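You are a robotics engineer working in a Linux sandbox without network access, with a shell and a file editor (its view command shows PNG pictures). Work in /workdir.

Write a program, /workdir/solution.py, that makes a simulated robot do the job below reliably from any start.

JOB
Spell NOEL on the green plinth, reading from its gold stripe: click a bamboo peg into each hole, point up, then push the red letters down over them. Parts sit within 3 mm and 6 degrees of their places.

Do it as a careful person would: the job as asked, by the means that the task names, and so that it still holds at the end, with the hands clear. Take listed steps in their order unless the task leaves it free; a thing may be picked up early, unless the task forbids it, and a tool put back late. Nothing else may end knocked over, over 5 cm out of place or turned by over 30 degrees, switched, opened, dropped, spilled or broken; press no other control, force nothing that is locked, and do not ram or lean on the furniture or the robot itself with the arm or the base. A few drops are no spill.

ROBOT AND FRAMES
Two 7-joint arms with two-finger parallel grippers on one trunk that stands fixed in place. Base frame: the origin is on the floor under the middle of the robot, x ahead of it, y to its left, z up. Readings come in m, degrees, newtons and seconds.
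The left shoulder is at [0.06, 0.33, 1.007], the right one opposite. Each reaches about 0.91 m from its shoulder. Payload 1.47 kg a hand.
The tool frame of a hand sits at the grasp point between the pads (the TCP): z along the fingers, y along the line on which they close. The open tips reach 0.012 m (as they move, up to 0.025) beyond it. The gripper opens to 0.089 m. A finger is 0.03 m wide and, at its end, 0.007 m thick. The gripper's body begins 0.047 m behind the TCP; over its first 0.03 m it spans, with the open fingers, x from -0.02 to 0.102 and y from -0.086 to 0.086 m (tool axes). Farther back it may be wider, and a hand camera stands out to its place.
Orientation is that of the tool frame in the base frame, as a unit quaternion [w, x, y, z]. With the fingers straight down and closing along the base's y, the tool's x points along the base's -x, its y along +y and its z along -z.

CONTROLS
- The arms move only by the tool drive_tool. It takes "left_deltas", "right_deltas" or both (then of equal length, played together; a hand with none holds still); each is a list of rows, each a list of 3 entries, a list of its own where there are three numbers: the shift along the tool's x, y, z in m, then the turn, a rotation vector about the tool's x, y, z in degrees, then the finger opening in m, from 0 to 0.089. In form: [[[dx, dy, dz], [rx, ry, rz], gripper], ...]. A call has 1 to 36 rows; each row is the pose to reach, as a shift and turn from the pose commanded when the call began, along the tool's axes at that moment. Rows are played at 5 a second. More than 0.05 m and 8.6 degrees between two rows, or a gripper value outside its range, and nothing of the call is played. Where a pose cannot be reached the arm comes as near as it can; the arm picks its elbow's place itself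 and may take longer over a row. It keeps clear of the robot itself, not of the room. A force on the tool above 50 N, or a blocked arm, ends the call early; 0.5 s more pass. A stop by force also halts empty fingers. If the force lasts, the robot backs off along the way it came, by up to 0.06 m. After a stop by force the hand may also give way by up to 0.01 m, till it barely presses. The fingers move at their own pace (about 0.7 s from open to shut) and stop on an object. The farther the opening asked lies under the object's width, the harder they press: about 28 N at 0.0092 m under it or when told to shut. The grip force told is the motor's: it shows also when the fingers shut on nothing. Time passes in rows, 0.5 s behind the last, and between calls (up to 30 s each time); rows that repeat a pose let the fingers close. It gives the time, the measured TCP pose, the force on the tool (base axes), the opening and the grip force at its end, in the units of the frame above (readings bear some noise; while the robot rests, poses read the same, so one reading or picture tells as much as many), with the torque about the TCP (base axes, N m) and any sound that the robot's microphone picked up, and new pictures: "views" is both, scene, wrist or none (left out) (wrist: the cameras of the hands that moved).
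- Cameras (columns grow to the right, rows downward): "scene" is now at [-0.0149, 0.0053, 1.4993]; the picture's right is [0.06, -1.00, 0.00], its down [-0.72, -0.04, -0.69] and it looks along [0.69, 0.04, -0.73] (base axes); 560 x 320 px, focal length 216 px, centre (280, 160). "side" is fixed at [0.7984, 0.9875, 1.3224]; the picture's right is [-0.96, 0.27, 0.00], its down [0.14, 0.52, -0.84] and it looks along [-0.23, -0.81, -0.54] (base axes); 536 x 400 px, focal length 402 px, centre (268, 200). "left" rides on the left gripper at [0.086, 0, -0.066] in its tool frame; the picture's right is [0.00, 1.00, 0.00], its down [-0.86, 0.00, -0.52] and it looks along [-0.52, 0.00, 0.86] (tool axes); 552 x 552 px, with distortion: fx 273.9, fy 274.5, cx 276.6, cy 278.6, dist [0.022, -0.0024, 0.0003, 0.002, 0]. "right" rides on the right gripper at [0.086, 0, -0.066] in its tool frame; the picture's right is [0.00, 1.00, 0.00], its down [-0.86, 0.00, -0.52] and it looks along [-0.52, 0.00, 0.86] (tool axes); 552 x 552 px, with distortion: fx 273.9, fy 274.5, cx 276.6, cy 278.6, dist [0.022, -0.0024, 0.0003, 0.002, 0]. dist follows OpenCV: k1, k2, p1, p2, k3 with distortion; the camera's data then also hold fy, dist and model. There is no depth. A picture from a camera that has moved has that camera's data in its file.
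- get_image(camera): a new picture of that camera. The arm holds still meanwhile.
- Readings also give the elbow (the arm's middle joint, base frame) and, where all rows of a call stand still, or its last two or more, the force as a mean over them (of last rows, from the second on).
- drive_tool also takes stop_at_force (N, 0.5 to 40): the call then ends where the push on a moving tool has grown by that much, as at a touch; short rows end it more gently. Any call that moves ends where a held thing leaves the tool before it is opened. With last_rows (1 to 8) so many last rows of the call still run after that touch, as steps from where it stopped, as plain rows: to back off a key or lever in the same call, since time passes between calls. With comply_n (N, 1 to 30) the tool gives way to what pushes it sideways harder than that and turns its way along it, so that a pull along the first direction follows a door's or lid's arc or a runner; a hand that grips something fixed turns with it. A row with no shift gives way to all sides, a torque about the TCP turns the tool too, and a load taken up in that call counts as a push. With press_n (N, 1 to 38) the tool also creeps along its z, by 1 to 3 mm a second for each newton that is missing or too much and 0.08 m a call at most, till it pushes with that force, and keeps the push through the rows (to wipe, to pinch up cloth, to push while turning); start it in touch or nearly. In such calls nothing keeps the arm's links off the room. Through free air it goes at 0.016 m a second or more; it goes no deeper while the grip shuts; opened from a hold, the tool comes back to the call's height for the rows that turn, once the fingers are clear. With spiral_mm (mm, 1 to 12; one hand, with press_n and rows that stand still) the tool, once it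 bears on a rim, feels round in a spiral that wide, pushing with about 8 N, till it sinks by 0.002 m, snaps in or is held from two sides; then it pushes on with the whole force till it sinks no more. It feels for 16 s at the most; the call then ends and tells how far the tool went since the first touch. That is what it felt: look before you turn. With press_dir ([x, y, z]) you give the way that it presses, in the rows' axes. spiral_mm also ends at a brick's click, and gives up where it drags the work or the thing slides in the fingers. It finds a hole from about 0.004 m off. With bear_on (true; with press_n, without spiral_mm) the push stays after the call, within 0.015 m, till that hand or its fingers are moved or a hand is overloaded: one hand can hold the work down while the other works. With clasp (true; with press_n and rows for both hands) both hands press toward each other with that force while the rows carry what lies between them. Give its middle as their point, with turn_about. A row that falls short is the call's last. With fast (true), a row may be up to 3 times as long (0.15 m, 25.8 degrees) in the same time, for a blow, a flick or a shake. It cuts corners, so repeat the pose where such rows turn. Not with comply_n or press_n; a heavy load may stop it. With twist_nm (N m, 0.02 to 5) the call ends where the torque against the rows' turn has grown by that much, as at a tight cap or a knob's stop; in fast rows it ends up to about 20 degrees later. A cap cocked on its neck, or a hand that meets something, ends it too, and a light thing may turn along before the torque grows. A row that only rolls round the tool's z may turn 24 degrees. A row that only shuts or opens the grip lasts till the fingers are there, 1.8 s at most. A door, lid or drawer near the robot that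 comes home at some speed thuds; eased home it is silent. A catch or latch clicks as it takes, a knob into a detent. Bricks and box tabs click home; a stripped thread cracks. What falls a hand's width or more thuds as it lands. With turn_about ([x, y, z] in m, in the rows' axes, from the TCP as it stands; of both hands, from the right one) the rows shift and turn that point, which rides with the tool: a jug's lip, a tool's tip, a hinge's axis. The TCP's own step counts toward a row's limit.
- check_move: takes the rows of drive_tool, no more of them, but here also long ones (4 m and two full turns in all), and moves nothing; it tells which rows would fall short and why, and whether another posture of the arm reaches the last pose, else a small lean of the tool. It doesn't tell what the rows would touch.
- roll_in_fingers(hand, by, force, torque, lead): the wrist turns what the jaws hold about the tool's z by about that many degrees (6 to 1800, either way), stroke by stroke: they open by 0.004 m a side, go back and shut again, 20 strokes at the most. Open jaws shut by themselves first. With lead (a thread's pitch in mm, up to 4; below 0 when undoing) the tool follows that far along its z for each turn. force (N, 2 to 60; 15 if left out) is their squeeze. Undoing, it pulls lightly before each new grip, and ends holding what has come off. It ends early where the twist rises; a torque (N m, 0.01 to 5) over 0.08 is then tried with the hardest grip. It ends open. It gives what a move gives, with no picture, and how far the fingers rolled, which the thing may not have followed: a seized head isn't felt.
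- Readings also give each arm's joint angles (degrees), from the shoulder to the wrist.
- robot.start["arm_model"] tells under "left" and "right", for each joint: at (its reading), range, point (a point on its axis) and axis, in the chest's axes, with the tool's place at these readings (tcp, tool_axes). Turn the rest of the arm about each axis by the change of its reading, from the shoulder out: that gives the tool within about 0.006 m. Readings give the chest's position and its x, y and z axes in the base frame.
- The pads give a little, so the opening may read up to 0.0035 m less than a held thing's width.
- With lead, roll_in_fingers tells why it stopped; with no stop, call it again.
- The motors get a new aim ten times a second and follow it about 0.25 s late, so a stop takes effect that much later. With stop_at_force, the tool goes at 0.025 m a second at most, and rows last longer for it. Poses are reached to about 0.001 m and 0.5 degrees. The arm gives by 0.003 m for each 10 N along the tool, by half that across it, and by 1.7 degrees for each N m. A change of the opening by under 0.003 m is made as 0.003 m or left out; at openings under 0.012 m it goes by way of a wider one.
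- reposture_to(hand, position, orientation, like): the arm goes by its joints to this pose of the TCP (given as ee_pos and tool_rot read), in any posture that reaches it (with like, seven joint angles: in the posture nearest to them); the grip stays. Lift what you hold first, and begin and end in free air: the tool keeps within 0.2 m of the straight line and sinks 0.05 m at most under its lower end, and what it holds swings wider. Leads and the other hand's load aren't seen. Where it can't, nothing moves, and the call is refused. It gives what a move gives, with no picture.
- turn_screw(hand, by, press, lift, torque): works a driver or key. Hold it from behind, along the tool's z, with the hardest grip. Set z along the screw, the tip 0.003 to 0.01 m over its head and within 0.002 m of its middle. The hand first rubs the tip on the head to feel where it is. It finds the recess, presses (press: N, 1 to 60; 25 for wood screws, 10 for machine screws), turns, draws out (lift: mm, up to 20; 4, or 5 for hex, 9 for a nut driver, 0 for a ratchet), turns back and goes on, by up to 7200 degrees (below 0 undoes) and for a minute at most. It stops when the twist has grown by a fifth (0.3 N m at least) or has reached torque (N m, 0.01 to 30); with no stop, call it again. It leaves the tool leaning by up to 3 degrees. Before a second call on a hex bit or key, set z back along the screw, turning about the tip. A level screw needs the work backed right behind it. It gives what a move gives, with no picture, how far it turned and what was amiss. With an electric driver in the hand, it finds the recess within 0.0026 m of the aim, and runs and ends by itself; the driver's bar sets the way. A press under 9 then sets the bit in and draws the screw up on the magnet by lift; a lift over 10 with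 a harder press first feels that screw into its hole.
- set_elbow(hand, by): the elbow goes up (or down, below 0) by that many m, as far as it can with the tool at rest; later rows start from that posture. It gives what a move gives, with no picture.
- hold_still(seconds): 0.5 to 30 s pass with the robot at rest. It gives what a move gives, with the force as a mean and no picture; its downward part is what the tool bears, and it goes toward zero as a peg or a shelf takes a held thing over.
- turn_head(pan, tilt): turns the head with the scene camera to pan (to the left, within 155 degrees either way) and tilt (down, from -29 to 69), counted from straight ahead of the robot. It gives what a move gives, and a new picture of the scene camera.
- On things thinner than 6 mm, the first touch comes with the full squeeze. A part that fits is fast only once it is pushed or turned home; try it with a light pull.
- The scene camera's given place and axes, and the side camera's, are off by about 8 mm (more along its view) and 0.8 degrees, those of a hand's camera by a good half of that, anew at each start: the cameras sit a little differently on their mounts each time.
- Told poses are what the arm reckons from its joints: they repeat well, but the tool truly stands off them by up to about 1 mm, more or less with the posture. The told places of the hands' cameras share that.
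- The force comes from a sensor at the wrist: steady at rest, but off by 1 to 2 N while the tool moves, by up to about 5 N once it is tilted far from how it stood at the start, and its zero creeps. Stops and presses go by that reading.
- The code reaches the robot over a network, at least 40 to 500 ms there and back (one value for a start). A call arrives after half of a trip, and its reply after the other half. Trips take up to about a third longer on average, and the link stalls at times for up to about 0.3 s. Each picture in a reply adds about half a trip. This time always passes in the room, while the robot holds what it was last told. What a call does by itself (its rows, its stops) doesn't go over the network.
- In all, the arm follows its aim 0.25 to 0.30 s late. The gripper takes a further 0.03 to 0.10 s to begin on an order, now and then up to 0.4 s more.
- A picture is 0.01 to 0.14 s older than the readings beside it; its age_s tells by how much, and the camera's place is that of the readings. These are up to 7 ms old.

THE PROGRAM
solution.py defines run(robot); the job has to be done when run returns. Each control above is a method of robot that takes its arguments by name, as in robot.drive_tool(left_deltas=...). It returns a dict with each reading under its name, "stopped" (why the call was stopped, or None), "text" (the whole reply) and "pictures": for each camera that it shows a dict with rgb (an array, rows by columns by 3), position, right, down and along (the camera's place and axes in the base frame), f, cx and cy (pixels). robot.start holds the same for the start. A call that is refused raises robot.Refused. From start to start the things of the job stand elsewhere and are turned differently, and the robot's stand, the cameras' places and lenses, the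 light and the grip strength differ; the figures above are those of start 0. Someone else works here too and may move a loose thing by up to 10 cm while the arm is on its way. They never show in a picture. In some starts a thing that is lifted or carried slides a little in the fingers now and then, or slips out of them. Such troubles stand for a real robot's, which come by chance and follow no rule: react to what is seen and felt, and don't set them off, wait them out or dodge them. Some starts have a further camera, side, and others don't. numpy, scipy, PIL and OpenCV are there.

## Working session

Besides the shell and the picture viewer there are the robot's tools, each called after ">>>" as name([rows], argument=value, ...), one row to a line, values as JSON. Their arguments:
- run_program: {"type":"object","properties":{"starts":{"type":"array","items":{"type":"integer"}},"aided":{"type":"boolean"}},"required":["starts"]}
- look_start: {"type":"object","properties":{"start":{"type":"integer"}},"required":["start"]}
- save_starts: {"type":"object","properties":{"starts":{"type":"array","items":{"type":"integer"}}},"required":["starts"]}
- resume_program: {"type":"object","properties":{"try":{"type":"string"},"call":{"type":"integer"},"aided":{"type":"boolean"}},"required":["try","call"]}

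Start 0 reads:
time_s: 0.0
left_ee_pos: [0.3623, 0.1481, 1.0978]
left_tool_rot: [0.0, 0.0, 1.0, 0.0]
left_contact_force: [0.0, 0.0, 0.0]
left_ft_torque: [0.0, 0.0, 0.0]
left_grip_width: 0.0888
left_grasp_force: 0.1
left_joint angles: [55.3, -25.5, -18.5, 118.6, -7.9, 85.9, -140.9]
left_elbow: [0.0269, 0.4058, 1.293]
right_ee_pos: [0.4478, -0.1168, 1.0334]
right_tool_rot: [0.0, 0.0, 1.0, 0.0]
right_contact_force: [0.0, 0.0, 0.0]
right_ft_torque: [0.0, 0.0, 0.0]
right_grip_width: 0.0888
right_grasp_force: 0.0
right_joint angles: [36.4, -7.1, -7.1, 113.6, -0.9, 73.4, -150.4]
right_elbow: [0.076, -0.3259, 1.3041]
chest position: [-0.0001, -0.0002, 1.007]
chest axes: [[1.0, 0.0, 0.0], [0.0, 1.0, 0.0], [0.0, 0.0, 1.0]]
head pan, tilt: [3.5, 46.5]
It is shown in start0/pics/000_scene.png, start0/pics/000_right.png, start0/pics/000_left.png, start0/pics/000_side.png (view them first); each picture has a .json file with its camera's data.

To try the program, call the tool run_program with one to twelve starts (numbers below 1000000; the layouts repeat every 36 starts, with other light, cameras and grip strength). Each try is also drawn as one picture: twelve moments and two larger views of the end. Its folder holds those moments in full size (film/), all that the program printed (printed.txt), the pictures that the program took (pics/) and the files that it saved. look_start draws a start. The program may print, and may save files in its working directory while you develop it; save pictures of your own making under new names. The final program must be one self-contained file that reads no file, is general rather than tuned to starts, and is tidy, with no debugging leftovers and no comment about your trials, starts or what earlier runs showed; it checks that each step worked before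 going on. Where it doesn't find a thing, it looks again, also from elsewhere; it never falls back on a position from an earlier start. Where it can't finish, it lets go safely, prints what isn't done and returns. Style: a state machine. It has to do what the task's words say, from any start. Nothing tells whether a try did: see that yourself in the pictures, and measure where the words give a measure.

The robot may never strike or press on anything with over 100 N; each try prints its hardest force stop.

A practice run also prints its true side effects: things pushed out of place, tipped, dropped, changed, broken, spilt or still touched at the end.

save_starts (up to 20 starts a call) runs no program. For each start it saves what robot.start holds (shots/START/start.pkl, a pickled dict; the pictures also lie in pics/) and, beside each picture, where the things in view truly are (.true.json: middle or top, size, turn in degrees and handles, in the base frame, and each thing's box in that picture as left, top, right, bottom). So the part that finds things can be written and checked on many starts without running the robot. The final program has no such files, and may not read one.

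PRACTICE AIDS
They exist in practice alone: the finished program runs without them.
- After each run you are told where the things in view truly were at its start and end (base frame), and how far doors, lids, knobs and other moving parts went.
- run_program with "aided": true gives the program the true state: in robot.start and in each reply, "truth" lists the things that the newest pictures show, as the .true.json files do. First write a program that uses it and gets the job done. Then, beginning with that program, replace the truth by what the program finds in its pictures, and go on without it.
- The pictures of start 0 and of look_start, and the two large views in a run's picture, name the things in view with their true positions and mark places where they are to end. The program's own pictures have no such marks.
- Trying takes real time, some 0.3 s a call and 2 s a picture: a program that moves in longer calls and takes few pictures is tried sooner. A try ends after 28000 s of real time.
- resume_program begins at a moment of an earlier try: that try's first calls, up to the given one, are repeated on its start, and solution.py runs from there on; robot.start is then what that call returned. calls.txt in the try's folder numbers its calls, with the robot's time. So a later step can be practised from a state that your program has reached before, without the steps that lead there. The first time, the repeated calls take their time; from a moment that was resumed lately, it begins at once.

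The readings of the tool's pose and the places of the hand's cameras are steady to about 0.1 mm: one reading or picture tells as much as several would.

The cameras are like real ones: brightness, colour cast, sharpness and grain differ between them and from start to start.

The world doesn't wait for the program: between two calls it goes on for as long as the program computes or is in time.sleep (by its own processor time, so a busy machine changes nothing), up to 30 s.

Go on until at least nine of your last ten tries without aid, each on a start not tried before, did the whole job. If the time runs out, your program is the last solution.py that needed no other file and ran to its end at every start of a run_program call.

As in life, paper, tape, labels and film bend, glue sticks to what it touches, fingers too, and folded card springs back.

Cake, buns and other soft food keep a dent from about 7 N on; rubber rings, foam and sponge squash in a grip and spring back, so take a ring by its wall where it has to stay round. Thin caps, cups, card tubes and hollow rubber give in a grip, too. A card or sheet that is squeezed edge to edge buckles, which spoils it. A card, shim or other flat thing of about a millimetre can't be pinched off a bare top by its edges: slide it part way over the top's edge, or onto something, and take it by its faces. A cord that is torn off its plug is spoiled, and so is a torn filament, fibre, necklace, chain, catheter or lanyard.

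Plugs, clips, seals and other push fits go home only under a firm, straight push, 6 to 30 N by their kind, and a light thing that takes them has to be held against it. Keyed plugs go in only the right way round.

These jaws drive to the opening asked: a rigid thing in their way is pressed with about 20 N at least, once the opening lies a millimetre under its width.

```bash
cd /workdir; ls -laR . | head -50; cat start0/pics/*.json; nproc; free -g; python3 -c "import cv2, scipy, numpy; print(cv2.__version__, scipy.__version__, numpy.__version__)"
```

```text
.:
total 16
drwxr-xr-x  4 agent agent 4096 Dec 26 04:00 .
drwxr-xr-x 22 root  root  4096 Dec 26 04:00 ..
drwxr-xr-x  2 agent agent 4096 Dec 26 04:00 pics
drwxr-xr-x  3 agent agent 4096 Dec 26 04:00 start0

./pics:
total 8
drwxr-xr-x 2 agent agent 4096 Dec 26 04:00 .
drwxr-xr-x 4 agent agent 4096 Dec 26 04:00 ..

./start0:
total 12
drwxr-xr-x 3 agent agent 4096 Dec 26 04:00 .
drwxr-xr-x 4 agent agent 4096 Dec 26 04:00 ..
drwxr-xr-x 2 agent agent 4096 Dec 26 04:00 pics

./start0/pics:
total 1400
drwxr-xr-x 2 agent agent   4096 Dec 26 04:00 .
drwxr-xr-x 3 agent agent   4096 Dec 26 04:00 ..
-rw-r--r-- 1 agent agent    271 Jan  1  1970 000_left.json
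-rw-r--r-- 1 agent agent 441553 Jan  1  1970 000_left.png
-rw-r--r-- 1 agent agent    274 Jan  1  1970 000_right.json
-rw-r--r-- 1 agent agent 387590 Jan  1  1970 000_right.png
-rw-r--r-- 1 agent agent    198 Jan  1  1970 000_scene.json
-rw-r--r-- 1 agent agent 280402 Jan  1  1970 000_scene.png
-rw-r--r-- 1 agent agent    197 Jan  1  1970 000_side.json
-rw-r--r-- 1 agent agent 291357 Jan  1  1970 000_side.png
{"position": [0.2752, 0.1483, 1.164], "right": [-0.0005, 1.0, -0.0002], "down": [0.8562, 0.0005, 0.5166], "along": [0.5166, 0.0001, -0.8562], "f": 273.9, "cx": 276.6, "cy": 278.6, "fy": 274.5, "dist": [0.022, -0.0024, 0.0003, 0.002, 0], "model": "radial", "age_s": 0.017}{"position": [0.3613, -0.1174, 1.1002], "right": [-0.0002, 1.0, -0.0011], "down": [0.8562, 0.0008, 0.5166], "along": [0.5166, -0.0009, -0.8562], "f": 273.9, "cx": 276.6, "cy": 278.6, "fy": 274.5, "dist": [0.022, -0.0024, 0.0003, 0.002, 0], "model": "radial", "age_s": 0.024}{"position": [-0.0149, 0.0053, 1.4993], "right": [0.0612, -0.9981, 0.0], "down": [-0.724, -0.0444, -0.6884], "along": [0.6871, 0.0421, -0.7254], "f": 215.8, "cx": 280.0, "cy": 160.0, "age_s": 0.025}{"position": [0.7984, 0.9875, 1.3224], "right": [-0.9635, 0.2675, 0.0], "down": [0.1443, 0.5197, -0.842], "along": [-0.2253, -0.8114, -0.5394], "f": 401.8, "cx": 268.0, "cy": 200.0, "age_s": 0.079}2
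               total        used        free      shared  buff/cache   available
Mem:               3           0           3           0           0           3
Swap:              0           0           0
4.12.0 1.16.1 2.3.5
```

View /workdir/start0/pics/000_scene.png

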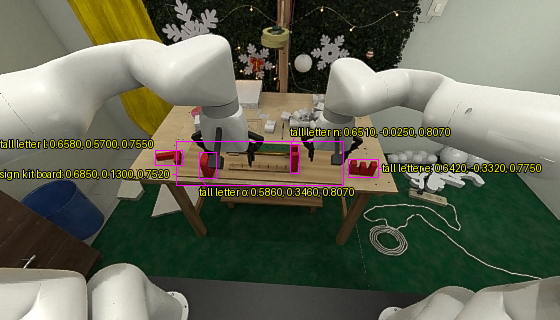

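View /workdir/start0/pics/000_right.png

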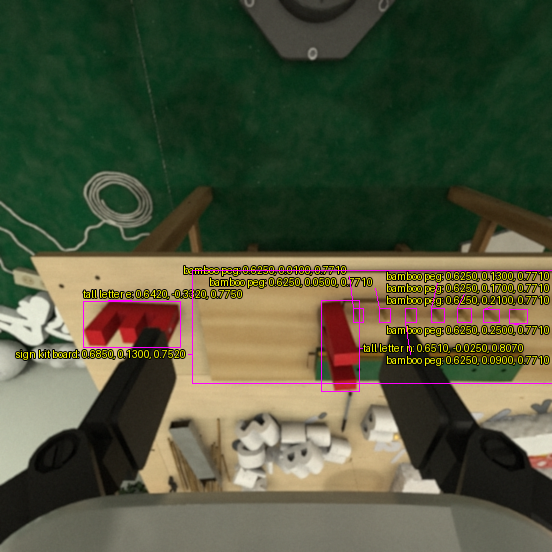

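View /workdir/start0/pics/000_left.png

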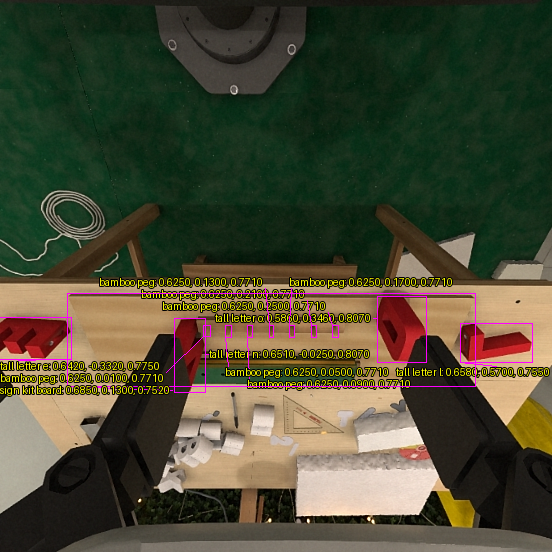

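View /workdir/start0/pics/000_side.png

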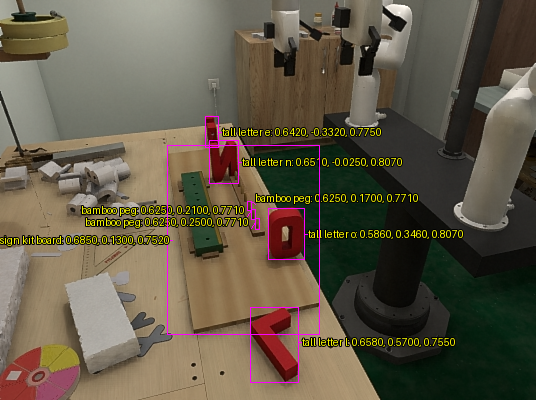

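>>> save_starts(starts=[0,1,2,3,4,5,6,7,8,9,10,11,12,13,14,15,16,17,18,19])

```text
shots/0: start.pkl, pics/000_scene.true.json, pics/000_right.true.json, pics/000_left.true.json, pics/000_side.true.json
shots/1: start.pkl, pics/000_scene.true.json, pics/000_right.true.json, pics/000_left.true.json, pics/000_side.true.json
shots/2: start.pkl, pics/000_scene.true.json, pics/000_right.true.json, pics/000_left.true.json, pics/000_side.true.json
shots/3: start.pkl, pics/000_scene.true.json, pics/000_right.true.json, pics/000_left.true.json, pics/000_side.true.json
shots/4: start.pkl, pics/000_scene.true.json, pics/000_right.true.json, pics/000_left.true.json, pics/000_side.true.json
shots/5: start.pkl, pics/000_scene.true.json, pics/000_right.true.json, pics/000_left.true.json, pics/000_side.true.json
shots/6: start.pkl, pics/000_scene.true.json, pics/000_right.true.json, pics/000_left.true.json, pics/000_side.true.json
shots/7: start.pkl, pics/000_scene.true.json, pics/000_right.true.json, pics/000_left.true.json, pics/000_side.true.json
shots/8: start.pkl, pics/000_scene.true.json, pics/000_right.true.json, pics/000_left.true.json, pics/000_side.true.json
shots/9: start.pkl, pics/000_scene.true.json, pics/000_right.true.json, pics/000_left.true.json, pics/000_side.true.json
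shots/10: start.pkl, pics/000_scene.true.json, pics/000_right.true.json, pics/000_left.true.json, pics/000_side.true.json
shots/11: start.pkl, pics/000_scene.true.json, pics/000_right.true.json, pics/000_left.true.json, pics/000_side.true.json
shots/12: start.pkl, pics/000_scene.true.json, pics/000_right.true.json, pics/000_left.true.json, pics/000_side.true.json
shots/13: start.pkl, pics/000_scene.true.json, pics/000_right.true.json, pics/000_left.true.json, pics/000_side.true.json
shots/14: start.pkl, pics/000_scene.true.json, pics/000_right.true.json, pics/000_left.true.json, pics/000_side.true.json
shots/15: start.pkl, pics/000_scene.true.json, pics/000_right.true.json, pics/000_left.true.json, pics/000_side.true.json
shots/16: start.pkl, pics/000_scene.true.json, pics/000_right.true.json, pics/000_left.true.json, pics/000_side.true.json
shots/17: start.pkl, pics/000_scene.true.json, pics/000_right.true.json, pics/000_left.true.json, pics/000_side.true.json
shots/18: start.pkl, pics/000_scene.true.json, pics/000_right.true.json, pics/000_left.true.json, pics/000_side.true.json
shots/19: start.pkl, pics/000_scene.true.json, pics/000_right.true.json, pics/000_left.true.json, pics/000_side.true.json
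```

>>> save_starts(starts=[20,21,22,23,24,25,26,27,28,29,30,31,32,33,34,35,36,37,38,39])

```text
shots/20: start.pkl, pics/000_scene.true.json, pics/000_right.true.json, pics/000_left.true.json, pics/000_side.true.json
shots/21: start.pkl, pics/000_scene.true.json, pics/000_right.true.json, pics/000_left.true.json, pics/000_side.true.json
shots/22: start.pkl, pics/000_scene.true.json, pics/000_right.true.json, pics/000_left.true.json, pics/000_side.true.json
shots/23: start.pkl, pics/000_scene.true.json, pics/000_right.true.json, pics/000_left.true.json, pics/000_side.true.json
shots/24: start.pkl, pics/000_scene.true.json, pics/000_right.true.json, pics/000_left.true.json, pics/000_side.true.json
shots/25: start.pkl, pics/000_scene.true.json, pics/000_right.true.json, pics/000_left.true.json, pics/000_side.true.json
shots/26: start.pkl, pics/000_scene.true.json, pics/000_right.true.json, pics/000_left.true.json, pics/000_side.true.json
shots/27: start.pkl, pics/000_scene.true.json, pics/000_right.true.json, pics/000_left.true.json, pics/000_side.true.json
shots/28: start.pkl, pics/000_scene.true.json, pics/000_right.true.json, pics/000_left.true.json, pics/000_side.true.json
shots/29: start.pkl, pics/000_scene.true.json, pics/000_right.true.json, pics/000_left.true.json, pics/000_side.true.json
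shots/30: start.pkl, pics/000_scene.true.json, pics/000_right.true.json, pics/000_left.true.json, pics/000_side.true.json
shots/31: start.pkl, pics/000_scene.true.json, pics/000_right.true.json, pics/000_left.true.json, pics/000_side.true.json
shots/32: start.pkl, pics/000_scene.true.json, pics/000_right.true.json, pics/000_left.true.json, pics/000_side.true.json
shots/33: start.pkl, pics/000_scene.true.json, pics/000_right.true.json, pics/000_left.true.json, pics/000_side.true.json
shots/34: start.pkl, pics/000_scene.true.json, pics/000_right.true.json, pics/000_left.true.json, pics/000_side.true.json
shots/35: start.pkl, pics/000_scene.true.json, pics/000_right.true.json, pics/000_left.true.json, pics/000_side.true.json
shots/36: start.pkl, pics/000_scene.true.json, pics/000_right.true.json, pics/000_left.true.json, pics/000_side.true.json
shots/37: start.pkl, pics/000_scene.true.json, pics/000_right.true.json, pics/000_left.true.json, pics/000_side.true.json
shots/38: start.pkl, pics/000_scene.true.json, pics/000_right.true.json, pics/000_left.true.json, pics/000_side.true.json
shots/39: start.pkl, pics/000_scene.true.json, pics/000_right.true.json, pics/000_left.true.json, pics/000_side.true.json
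```

```bash
cd /workdir; ls shots/0 shots/0/pics; cat shots/0/pics/000_scene.true.json; echo; cat shots/0/pics/000_left.true.json; python3 -c "
import pickle
s=pickle.load(open('shots/0/start.pkl','rb'))
for k,v in s.items():
    if k=='pictures':
        for c,p in v.items(): print(c,{a:(b if a!='rgb' else b.shape) for a,b in p.items()})
    else: print(k,v)
"
```

```text
shots/0:
pics
start.pkl

shots/0/pics:
000_left.json
000_left.png
000_left.true.json
000_right.json
000_right.png
000_right.true.json
000_scene.json
000_scene.png
000_scene.true.json
000_side.json
000_side.png
000_side.true.json
{"time_s": 0.0, "things": [{"name": "tall letter n", "centre": [0.651, -0.025, 0.807], "size": [0.07, 0.03, 0.11], "yaw": 6.0, "tilt": 0, "foot_top_z": [0.752, 0.862], "box": [290, 144, 299, 173]}, {"name": "tall letter o", "centre": [0.586, 0.346, 0.807], "size": [0.07, 0.03, 0.11], "yaw": 178.0, "tilt": 0, "foot_top_z": [0.752, 0.862], "box": [199, 152, 216, 178]}, {"name": "tall letter e", "centre": [0.642, -0.332, 0.775], "size": [0.07, 0.03, 0.11], "yaw": -15.0, "tilt": 90, "foot_top_z": [0.74, 0.81], "box": [348, 159, 378, 177]}, {"name": "tall letter l", "centre": [0.658, 0.57, 0.755], "size": [0.07, 0.03, 0.11], "yaw": -164.0, "tilt": 90, "foot_top_z": [0.74, 0.77], "box": [155, 150, 182, 165]}, {"name": "bamboo peg", "centre": [0.625, 0.25, 0.771], "size": [0.008, 0.008, 0.038], "yaw": -90.0, "tilt": 0, "foot_top_z": [0.752, 0.79]}, {"name": "bamboo peg", "centre": [0.625, 0.21, 0.771], "size": [0.008, 0.008, 0.038], "yaw": -90.0, "tilt": 0, "foot_top_z": [0.752, 0.79]}, {"name": "bamboo peg", "centre": [0.625, 0.17, 0.771], "size": [0.008, 0.008, 0.038], "yaw": -90.0, "tilt": 0, "foot_top_z": [0.752, 0.79]}, {"name": "bamboo peg", "centre": [0.625, 0.13, 0.771], "size":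 [0.008, 0.008, 0.038], "yaw": -90.0, "tilt": 0, "foot_top_z": [0.752, 0.79]}, {"name": "bamboo peg", "centre": [0.625, 0.09, 0.771], "size": [0.008, 0.008, 0.038], "yaw": -90.0, "tilt": 0, "foot_top_z": [0.752, 0.79]}, {"name": "bamboo peg", "centre": [0.625, 0.05, 0.771], "size": [0.008, 0.008, 0.038], "yaw": -90.0, "tilt": 0, "foot_top_z": [0.752, 0.79]}, {"name": "bamboo peg", "centre": [0.625, 0.01, 0.771], "size": [0.008, 0.008, 0.038], "yaw": -90.0, "tilt": 0, "foot_top_z": [0.752, 0.79]}, {"name": "sign kit board", "centre": [0.685, 0.13, 0.752], "size": [0.74, 0.24, 0.024], "yaw": -90.0, "tilt": 0, "foot_top_z": [0.74, 0.764], "box": [176, 141, 343, 185]}]}
{"time_s": 0.0, "things": [{"name": "tall letter n", "centre": [0.651, -0.025, 0.807], "size": [0.07, 0.03, 0.11], "yaw": 6.0, "tilt": 0, "foot_top_z": [0.752, 0.862], "box": [174, 318, 205, 392]}, {"name": "tall letter o", "centre": [0.586, 0.346, 0.807], "size": [0.07, 0.03, 0.11], "yaw": 178.0, "tilt": 0, "foot_top_z": [0.752, 0.862], "box": [377, 296, 426, 362]}, {"name": "tall letter e", "centre": [0.642, -0.332, 0.775], "size": [0.07, 0.03, 0.11], "yaw": -15.0, "tilt": 90, "foot_top_z": [0.74, 0.81], "box": [-1, 317, 71, 359]}, {"name": "tall letter l", "centre": [0.658, 0.57, 0.755], "size": [0.07, 0.03, 0.11], "yaw": -164.0, "tilt": 90, "foot_top_z": [0.74, 0.77], "box": [460, 323, 532, 362]}, {"name": "bamboo peg", "centre": [0.625, 0.25, 0.771], "size": [0.008, 0.008, 0.038], "yaw": -90.0, "tilt": 0, "foot_top_z": [0.752, 0.79], "box": [332, 325, 338, 337]}, {"name": "bamboo peg", "centre": [0.625, 0.21, 0.771], "size": [0.008, 0.008, 0.038], "yaw": -90.0, "tilt": 0, "foot_top_z": [0.752, 0.79], "box": [311, 325, 316, 337]}, {"name": "bamboo peg", "centre": [0.625, 0.17, 0.771], "size": [0.008, 0.008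, 0.038], "yaw": -90.0, "tilt": 0, "foot_top_z": [0.752, 0.79], "box": [289, 325, 294, 337]}, {"name": "bamboo peg", "centre": [0.625, 0.13, 0.771], "size": [0.008, 0.008, 0.038], "yaw": -90.0, "tilt": 0, "foot_top_z": [0.752, 0.79], "box": [269, 325, 273, 337]}, {"name": "bamboo peg", "centre": [0.625, 0.09, 0.771], "size": [0.008, 0.008, 0.038], "yaw": -90.0, "tilt": 0, "foot_top_z": [0.752, 0.79], "box": [247, 325, 252, 337]}, {"name": "bamboo peg", "centre": [0.625, 0.05, 0.771], "size": [0.008, 0.008, 0.038], "yaw": -90.0, "tilt": 0, "foot_top_z": [0.752, 0.79], "box": [225, 325, 231, 337]}, {"name": "bamboo peg", "centre": [0.625, 0.01, 0.771], "size": [0.008, 0.008, 0.038], "yaw": -90.0, "tilt": 0, "foot_top_z": [0.752, 0.79], "box": [203, 325, 210, 336]}, {"name": "sign kit board", "centre": [0.685, 0.13, 0.752], "size": [0.74, 0.24, 0.024], "yaw": -90.0, "tilt": 0, "foot_top_z": [0.74, 0.764], "box": [67, 293, 475, 386]}]}stopped None
text time_s: 0.0
left_ee_pos: [0.3623, 0.1481, 1.0978]
left_tool_rot: [0.0, 0.0, 1.0, 0.0]
left_contact_force: [0.0, 0.0, 0.0]
left_ft_torque: [0.0, 0.0, 0.0]
left_grip_width: 0.0888
left_grasp_force: 0.1
left_joint angles: [55.3, -25.5, -18.5, 118.6, -7.9, 85.9, -140.9]
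left_elbow: [0.0269, 0.4058, 1.293]
right_ee_pos: [0.4478, -0.1168, 1.0334]
right_tool_rot: [0.0, 0.0, 1.0, 0.0]
right_contact_force: [0.0, 0.0, 0.0]
right_ft_torque: [0.0, 0.0, 0.0]
right_grip_width: 0.0888
right_grasp_force: 0.0
right_joint angles: [36.4, -7.1, -7.1, 113.6, -0.9, 73.4, -150.4]
right_elbow: [0.076, -0.3259, 1.3041]
chest position: [-0.0001, -0.0002, 1.007]
chest axes: [[1.0, 0.0, 0.0], [0.0, 1.0, 0.0], [0.0, 0.0, 1.0]]
head pan, tilt: [3.5, 46.5]
time_s 0.0
left_ee_pos [0.3623, 0.1481, 1.0978]
left_tool_rot [0.0, 0.0, 1.0, 0.0]
left_contact_force [0.0, 0.0, 0.0]
left_ft_torque [0.0, 0.0, 0.0]
left_grip_width 0.0888
left_grasp_force 0.1
left_joint angles [55.3, -25.5, -18.5, 118.6, -7.9, 85.9, -140.9]
left_elbow [0.0269, 0.4058, 1.293]
right_ee_pos [0.4478, -0.1168, 1.0334]
right_tool_rot [0.0, 0.0, 1.0, 0.0]
right_contact_force [0.0, 0.0, 0.0]
right_ft_torque [0.0, 0.0, 0.0]
right_grip_width 0.0888
right_grasp_force 0.0
right_joint angles [36.4, -7.1, -7.1, 113.6, -0.9, 73.4, -150.4]
right_elbow [0.076, -0.3259, 1.3041]
chest position [-0.0001, -0.0002, 1.007]
chest axes [[1.0, 0.0, 0.0], [0.0, 1.0, 0.0], [0.0, 0.0, 1.0]]
head pan, tilt [3.5, 46.5]
scene {'position': array([-0.0149,  0.0053,  1.4993]), 'right': array([ 0.0612, -0.9981,  0.    ]), 'down': array([-0.724 , -0.0444, -0.6884]), 'along': array([ 0.6871,  0.0421, -0.7254]), 'f': 215.8, 'cx': 280.0, 'cy': 160.0, 'age_s': 0.025, 'rgb': (320, 560, 3)}
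right {'position': array([ 0.3613, -0.1174,  1.1002]), 'right': array([-2.0e-04,  1.0e+00, -1.1e-03]), 'down': array([8.562e-01, 8.000e-04, 5.166e-01]), 'along': array([ 0.5166, -0.0009, -0.8562]), 'f': 273.9, 'cx': 276.6, 'cy': 278.6, 'fy': 274.5, 'dist': array([ 0.022 , -0.0024,  0.0003,  0.002 ,  0.    ]), 'model': 'radial', 'age_s': 0.024, 'rgb': (552, 552, 3)}
left {'position': array([0.2752, 0.1483, 1.164 ]), 'right': array([-5.e-04,  1.e+00, -2.e-04]), 'down': array([8.562e-01, 5.000e-04, 5.166e-01]), 'along': array([ 5.166e-01,  1.000e-04, -8.562e-01]), 'f': 273.9, 'cx': 276.6, 'cy': 278.6, 'fy': 274.5, 'dist': array([ 0.022 , -0.0024,  0.0003,  0.002 ,  0.    ]), 'model': 'radial', 'age_s': 0.017, 'rgb': (552, 552, 3)}
side {'position': array([0.7984, 0.9875, 1.3224]), 'right': array([-0.9635,  0.2675,  0.    ]), 'down': array([ 0.1443,  0.5197, -0.842 ]), 'along': array([-0.2253, -0.8114, -0.5394]), 'f': 401.8, 'cx': 268.0, 'cy': 200.0, 'age_s': 0.079, 'rgb': (400, 536, 3)}
arm_model {'left': {'at': [55.28, -25.52, -18.48, 118.56, -7.88, 85.89, -140.92], 'range': [[-175.0, 175.0], [-116.0, 118.0], [-175.0, 175.0], [-3.0, 181.0], [-175.0, 175.0], [-95.0, 178.0], [-175.0, 175.0]], 'point': [[0.06, 0.33, 0.0], [0.06, 0.33, 0.0], [-0.0119, 0.4338, 0.2644], [0.0274, 0.4063, 0.2859], [0.3036, 0.1957, 0.3376], [0.3036, 0.1957, 0.3376], [0.3625, 0.1479, 0.2405]], 'axis': [[0.0, 0.0, -1.0], [0.8219, 0.5696, 0.0], [0.2454, -0.3542, -0.9024], [0.6166, 0.7753, -0.1366], [-0.7743, 0.6286, 0.0725], [0.6303, 0.7764, 0.0001], [0.0006, -0.0006, 1.0]], 'slides': [False, False, False, False, False, False, False], 'tcp': [0.3624, 0.148, 0.0907], 'tool_axes': [[-1.0, -0.0001, 0.0006], [-0.0001, 1.0, 0.0006], [-0.0006, 0.0006, -1.0]]}, 'right': {'at': [36.36, -7.07, -7.12, 113.64, -0.92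, 73.41, -150.44], 'range': [[-175.0, 175.0], [-116.0, 118.0], [-175.0, 175.0], [-3.0, 181.0], [-175.0, 175.0], [-95.0, 178.0], [-175.0, 175.0]], 'point': [[0.06, -0.33, 0.0], [0.06, -0.33, 0.0], [0.0309, -0.3514, 0.2908], [0.0764, -0.326, 0.2972], [0.3818, -0.1542, 0.2735], [0.3818, -0.1542, 0.2735], [0.4479, -0.1168, 0.1764]], 'axis': [[0.0, 0.0, 1.0], [-0.5929, 0.8053, 0.0], [-0.0992, -0.073, 0.9924], [-0.4893, 0.872, 0.0153], [0.8335, 0.4727, -0.286], [-0.4933, 0.8698, -0.0001], [-0.0004, -0.0003, -1.0]], 'slides': [False, False, False, False, False, False, False], 'tcp': [0.4478, -0.1168, 0.0266], 'tool_axes': [[-1.0, 0.0, 0.0004], [0.0, 1.0, -0.0003], [-0.0004, -0.0003, -1.0]]}}
```

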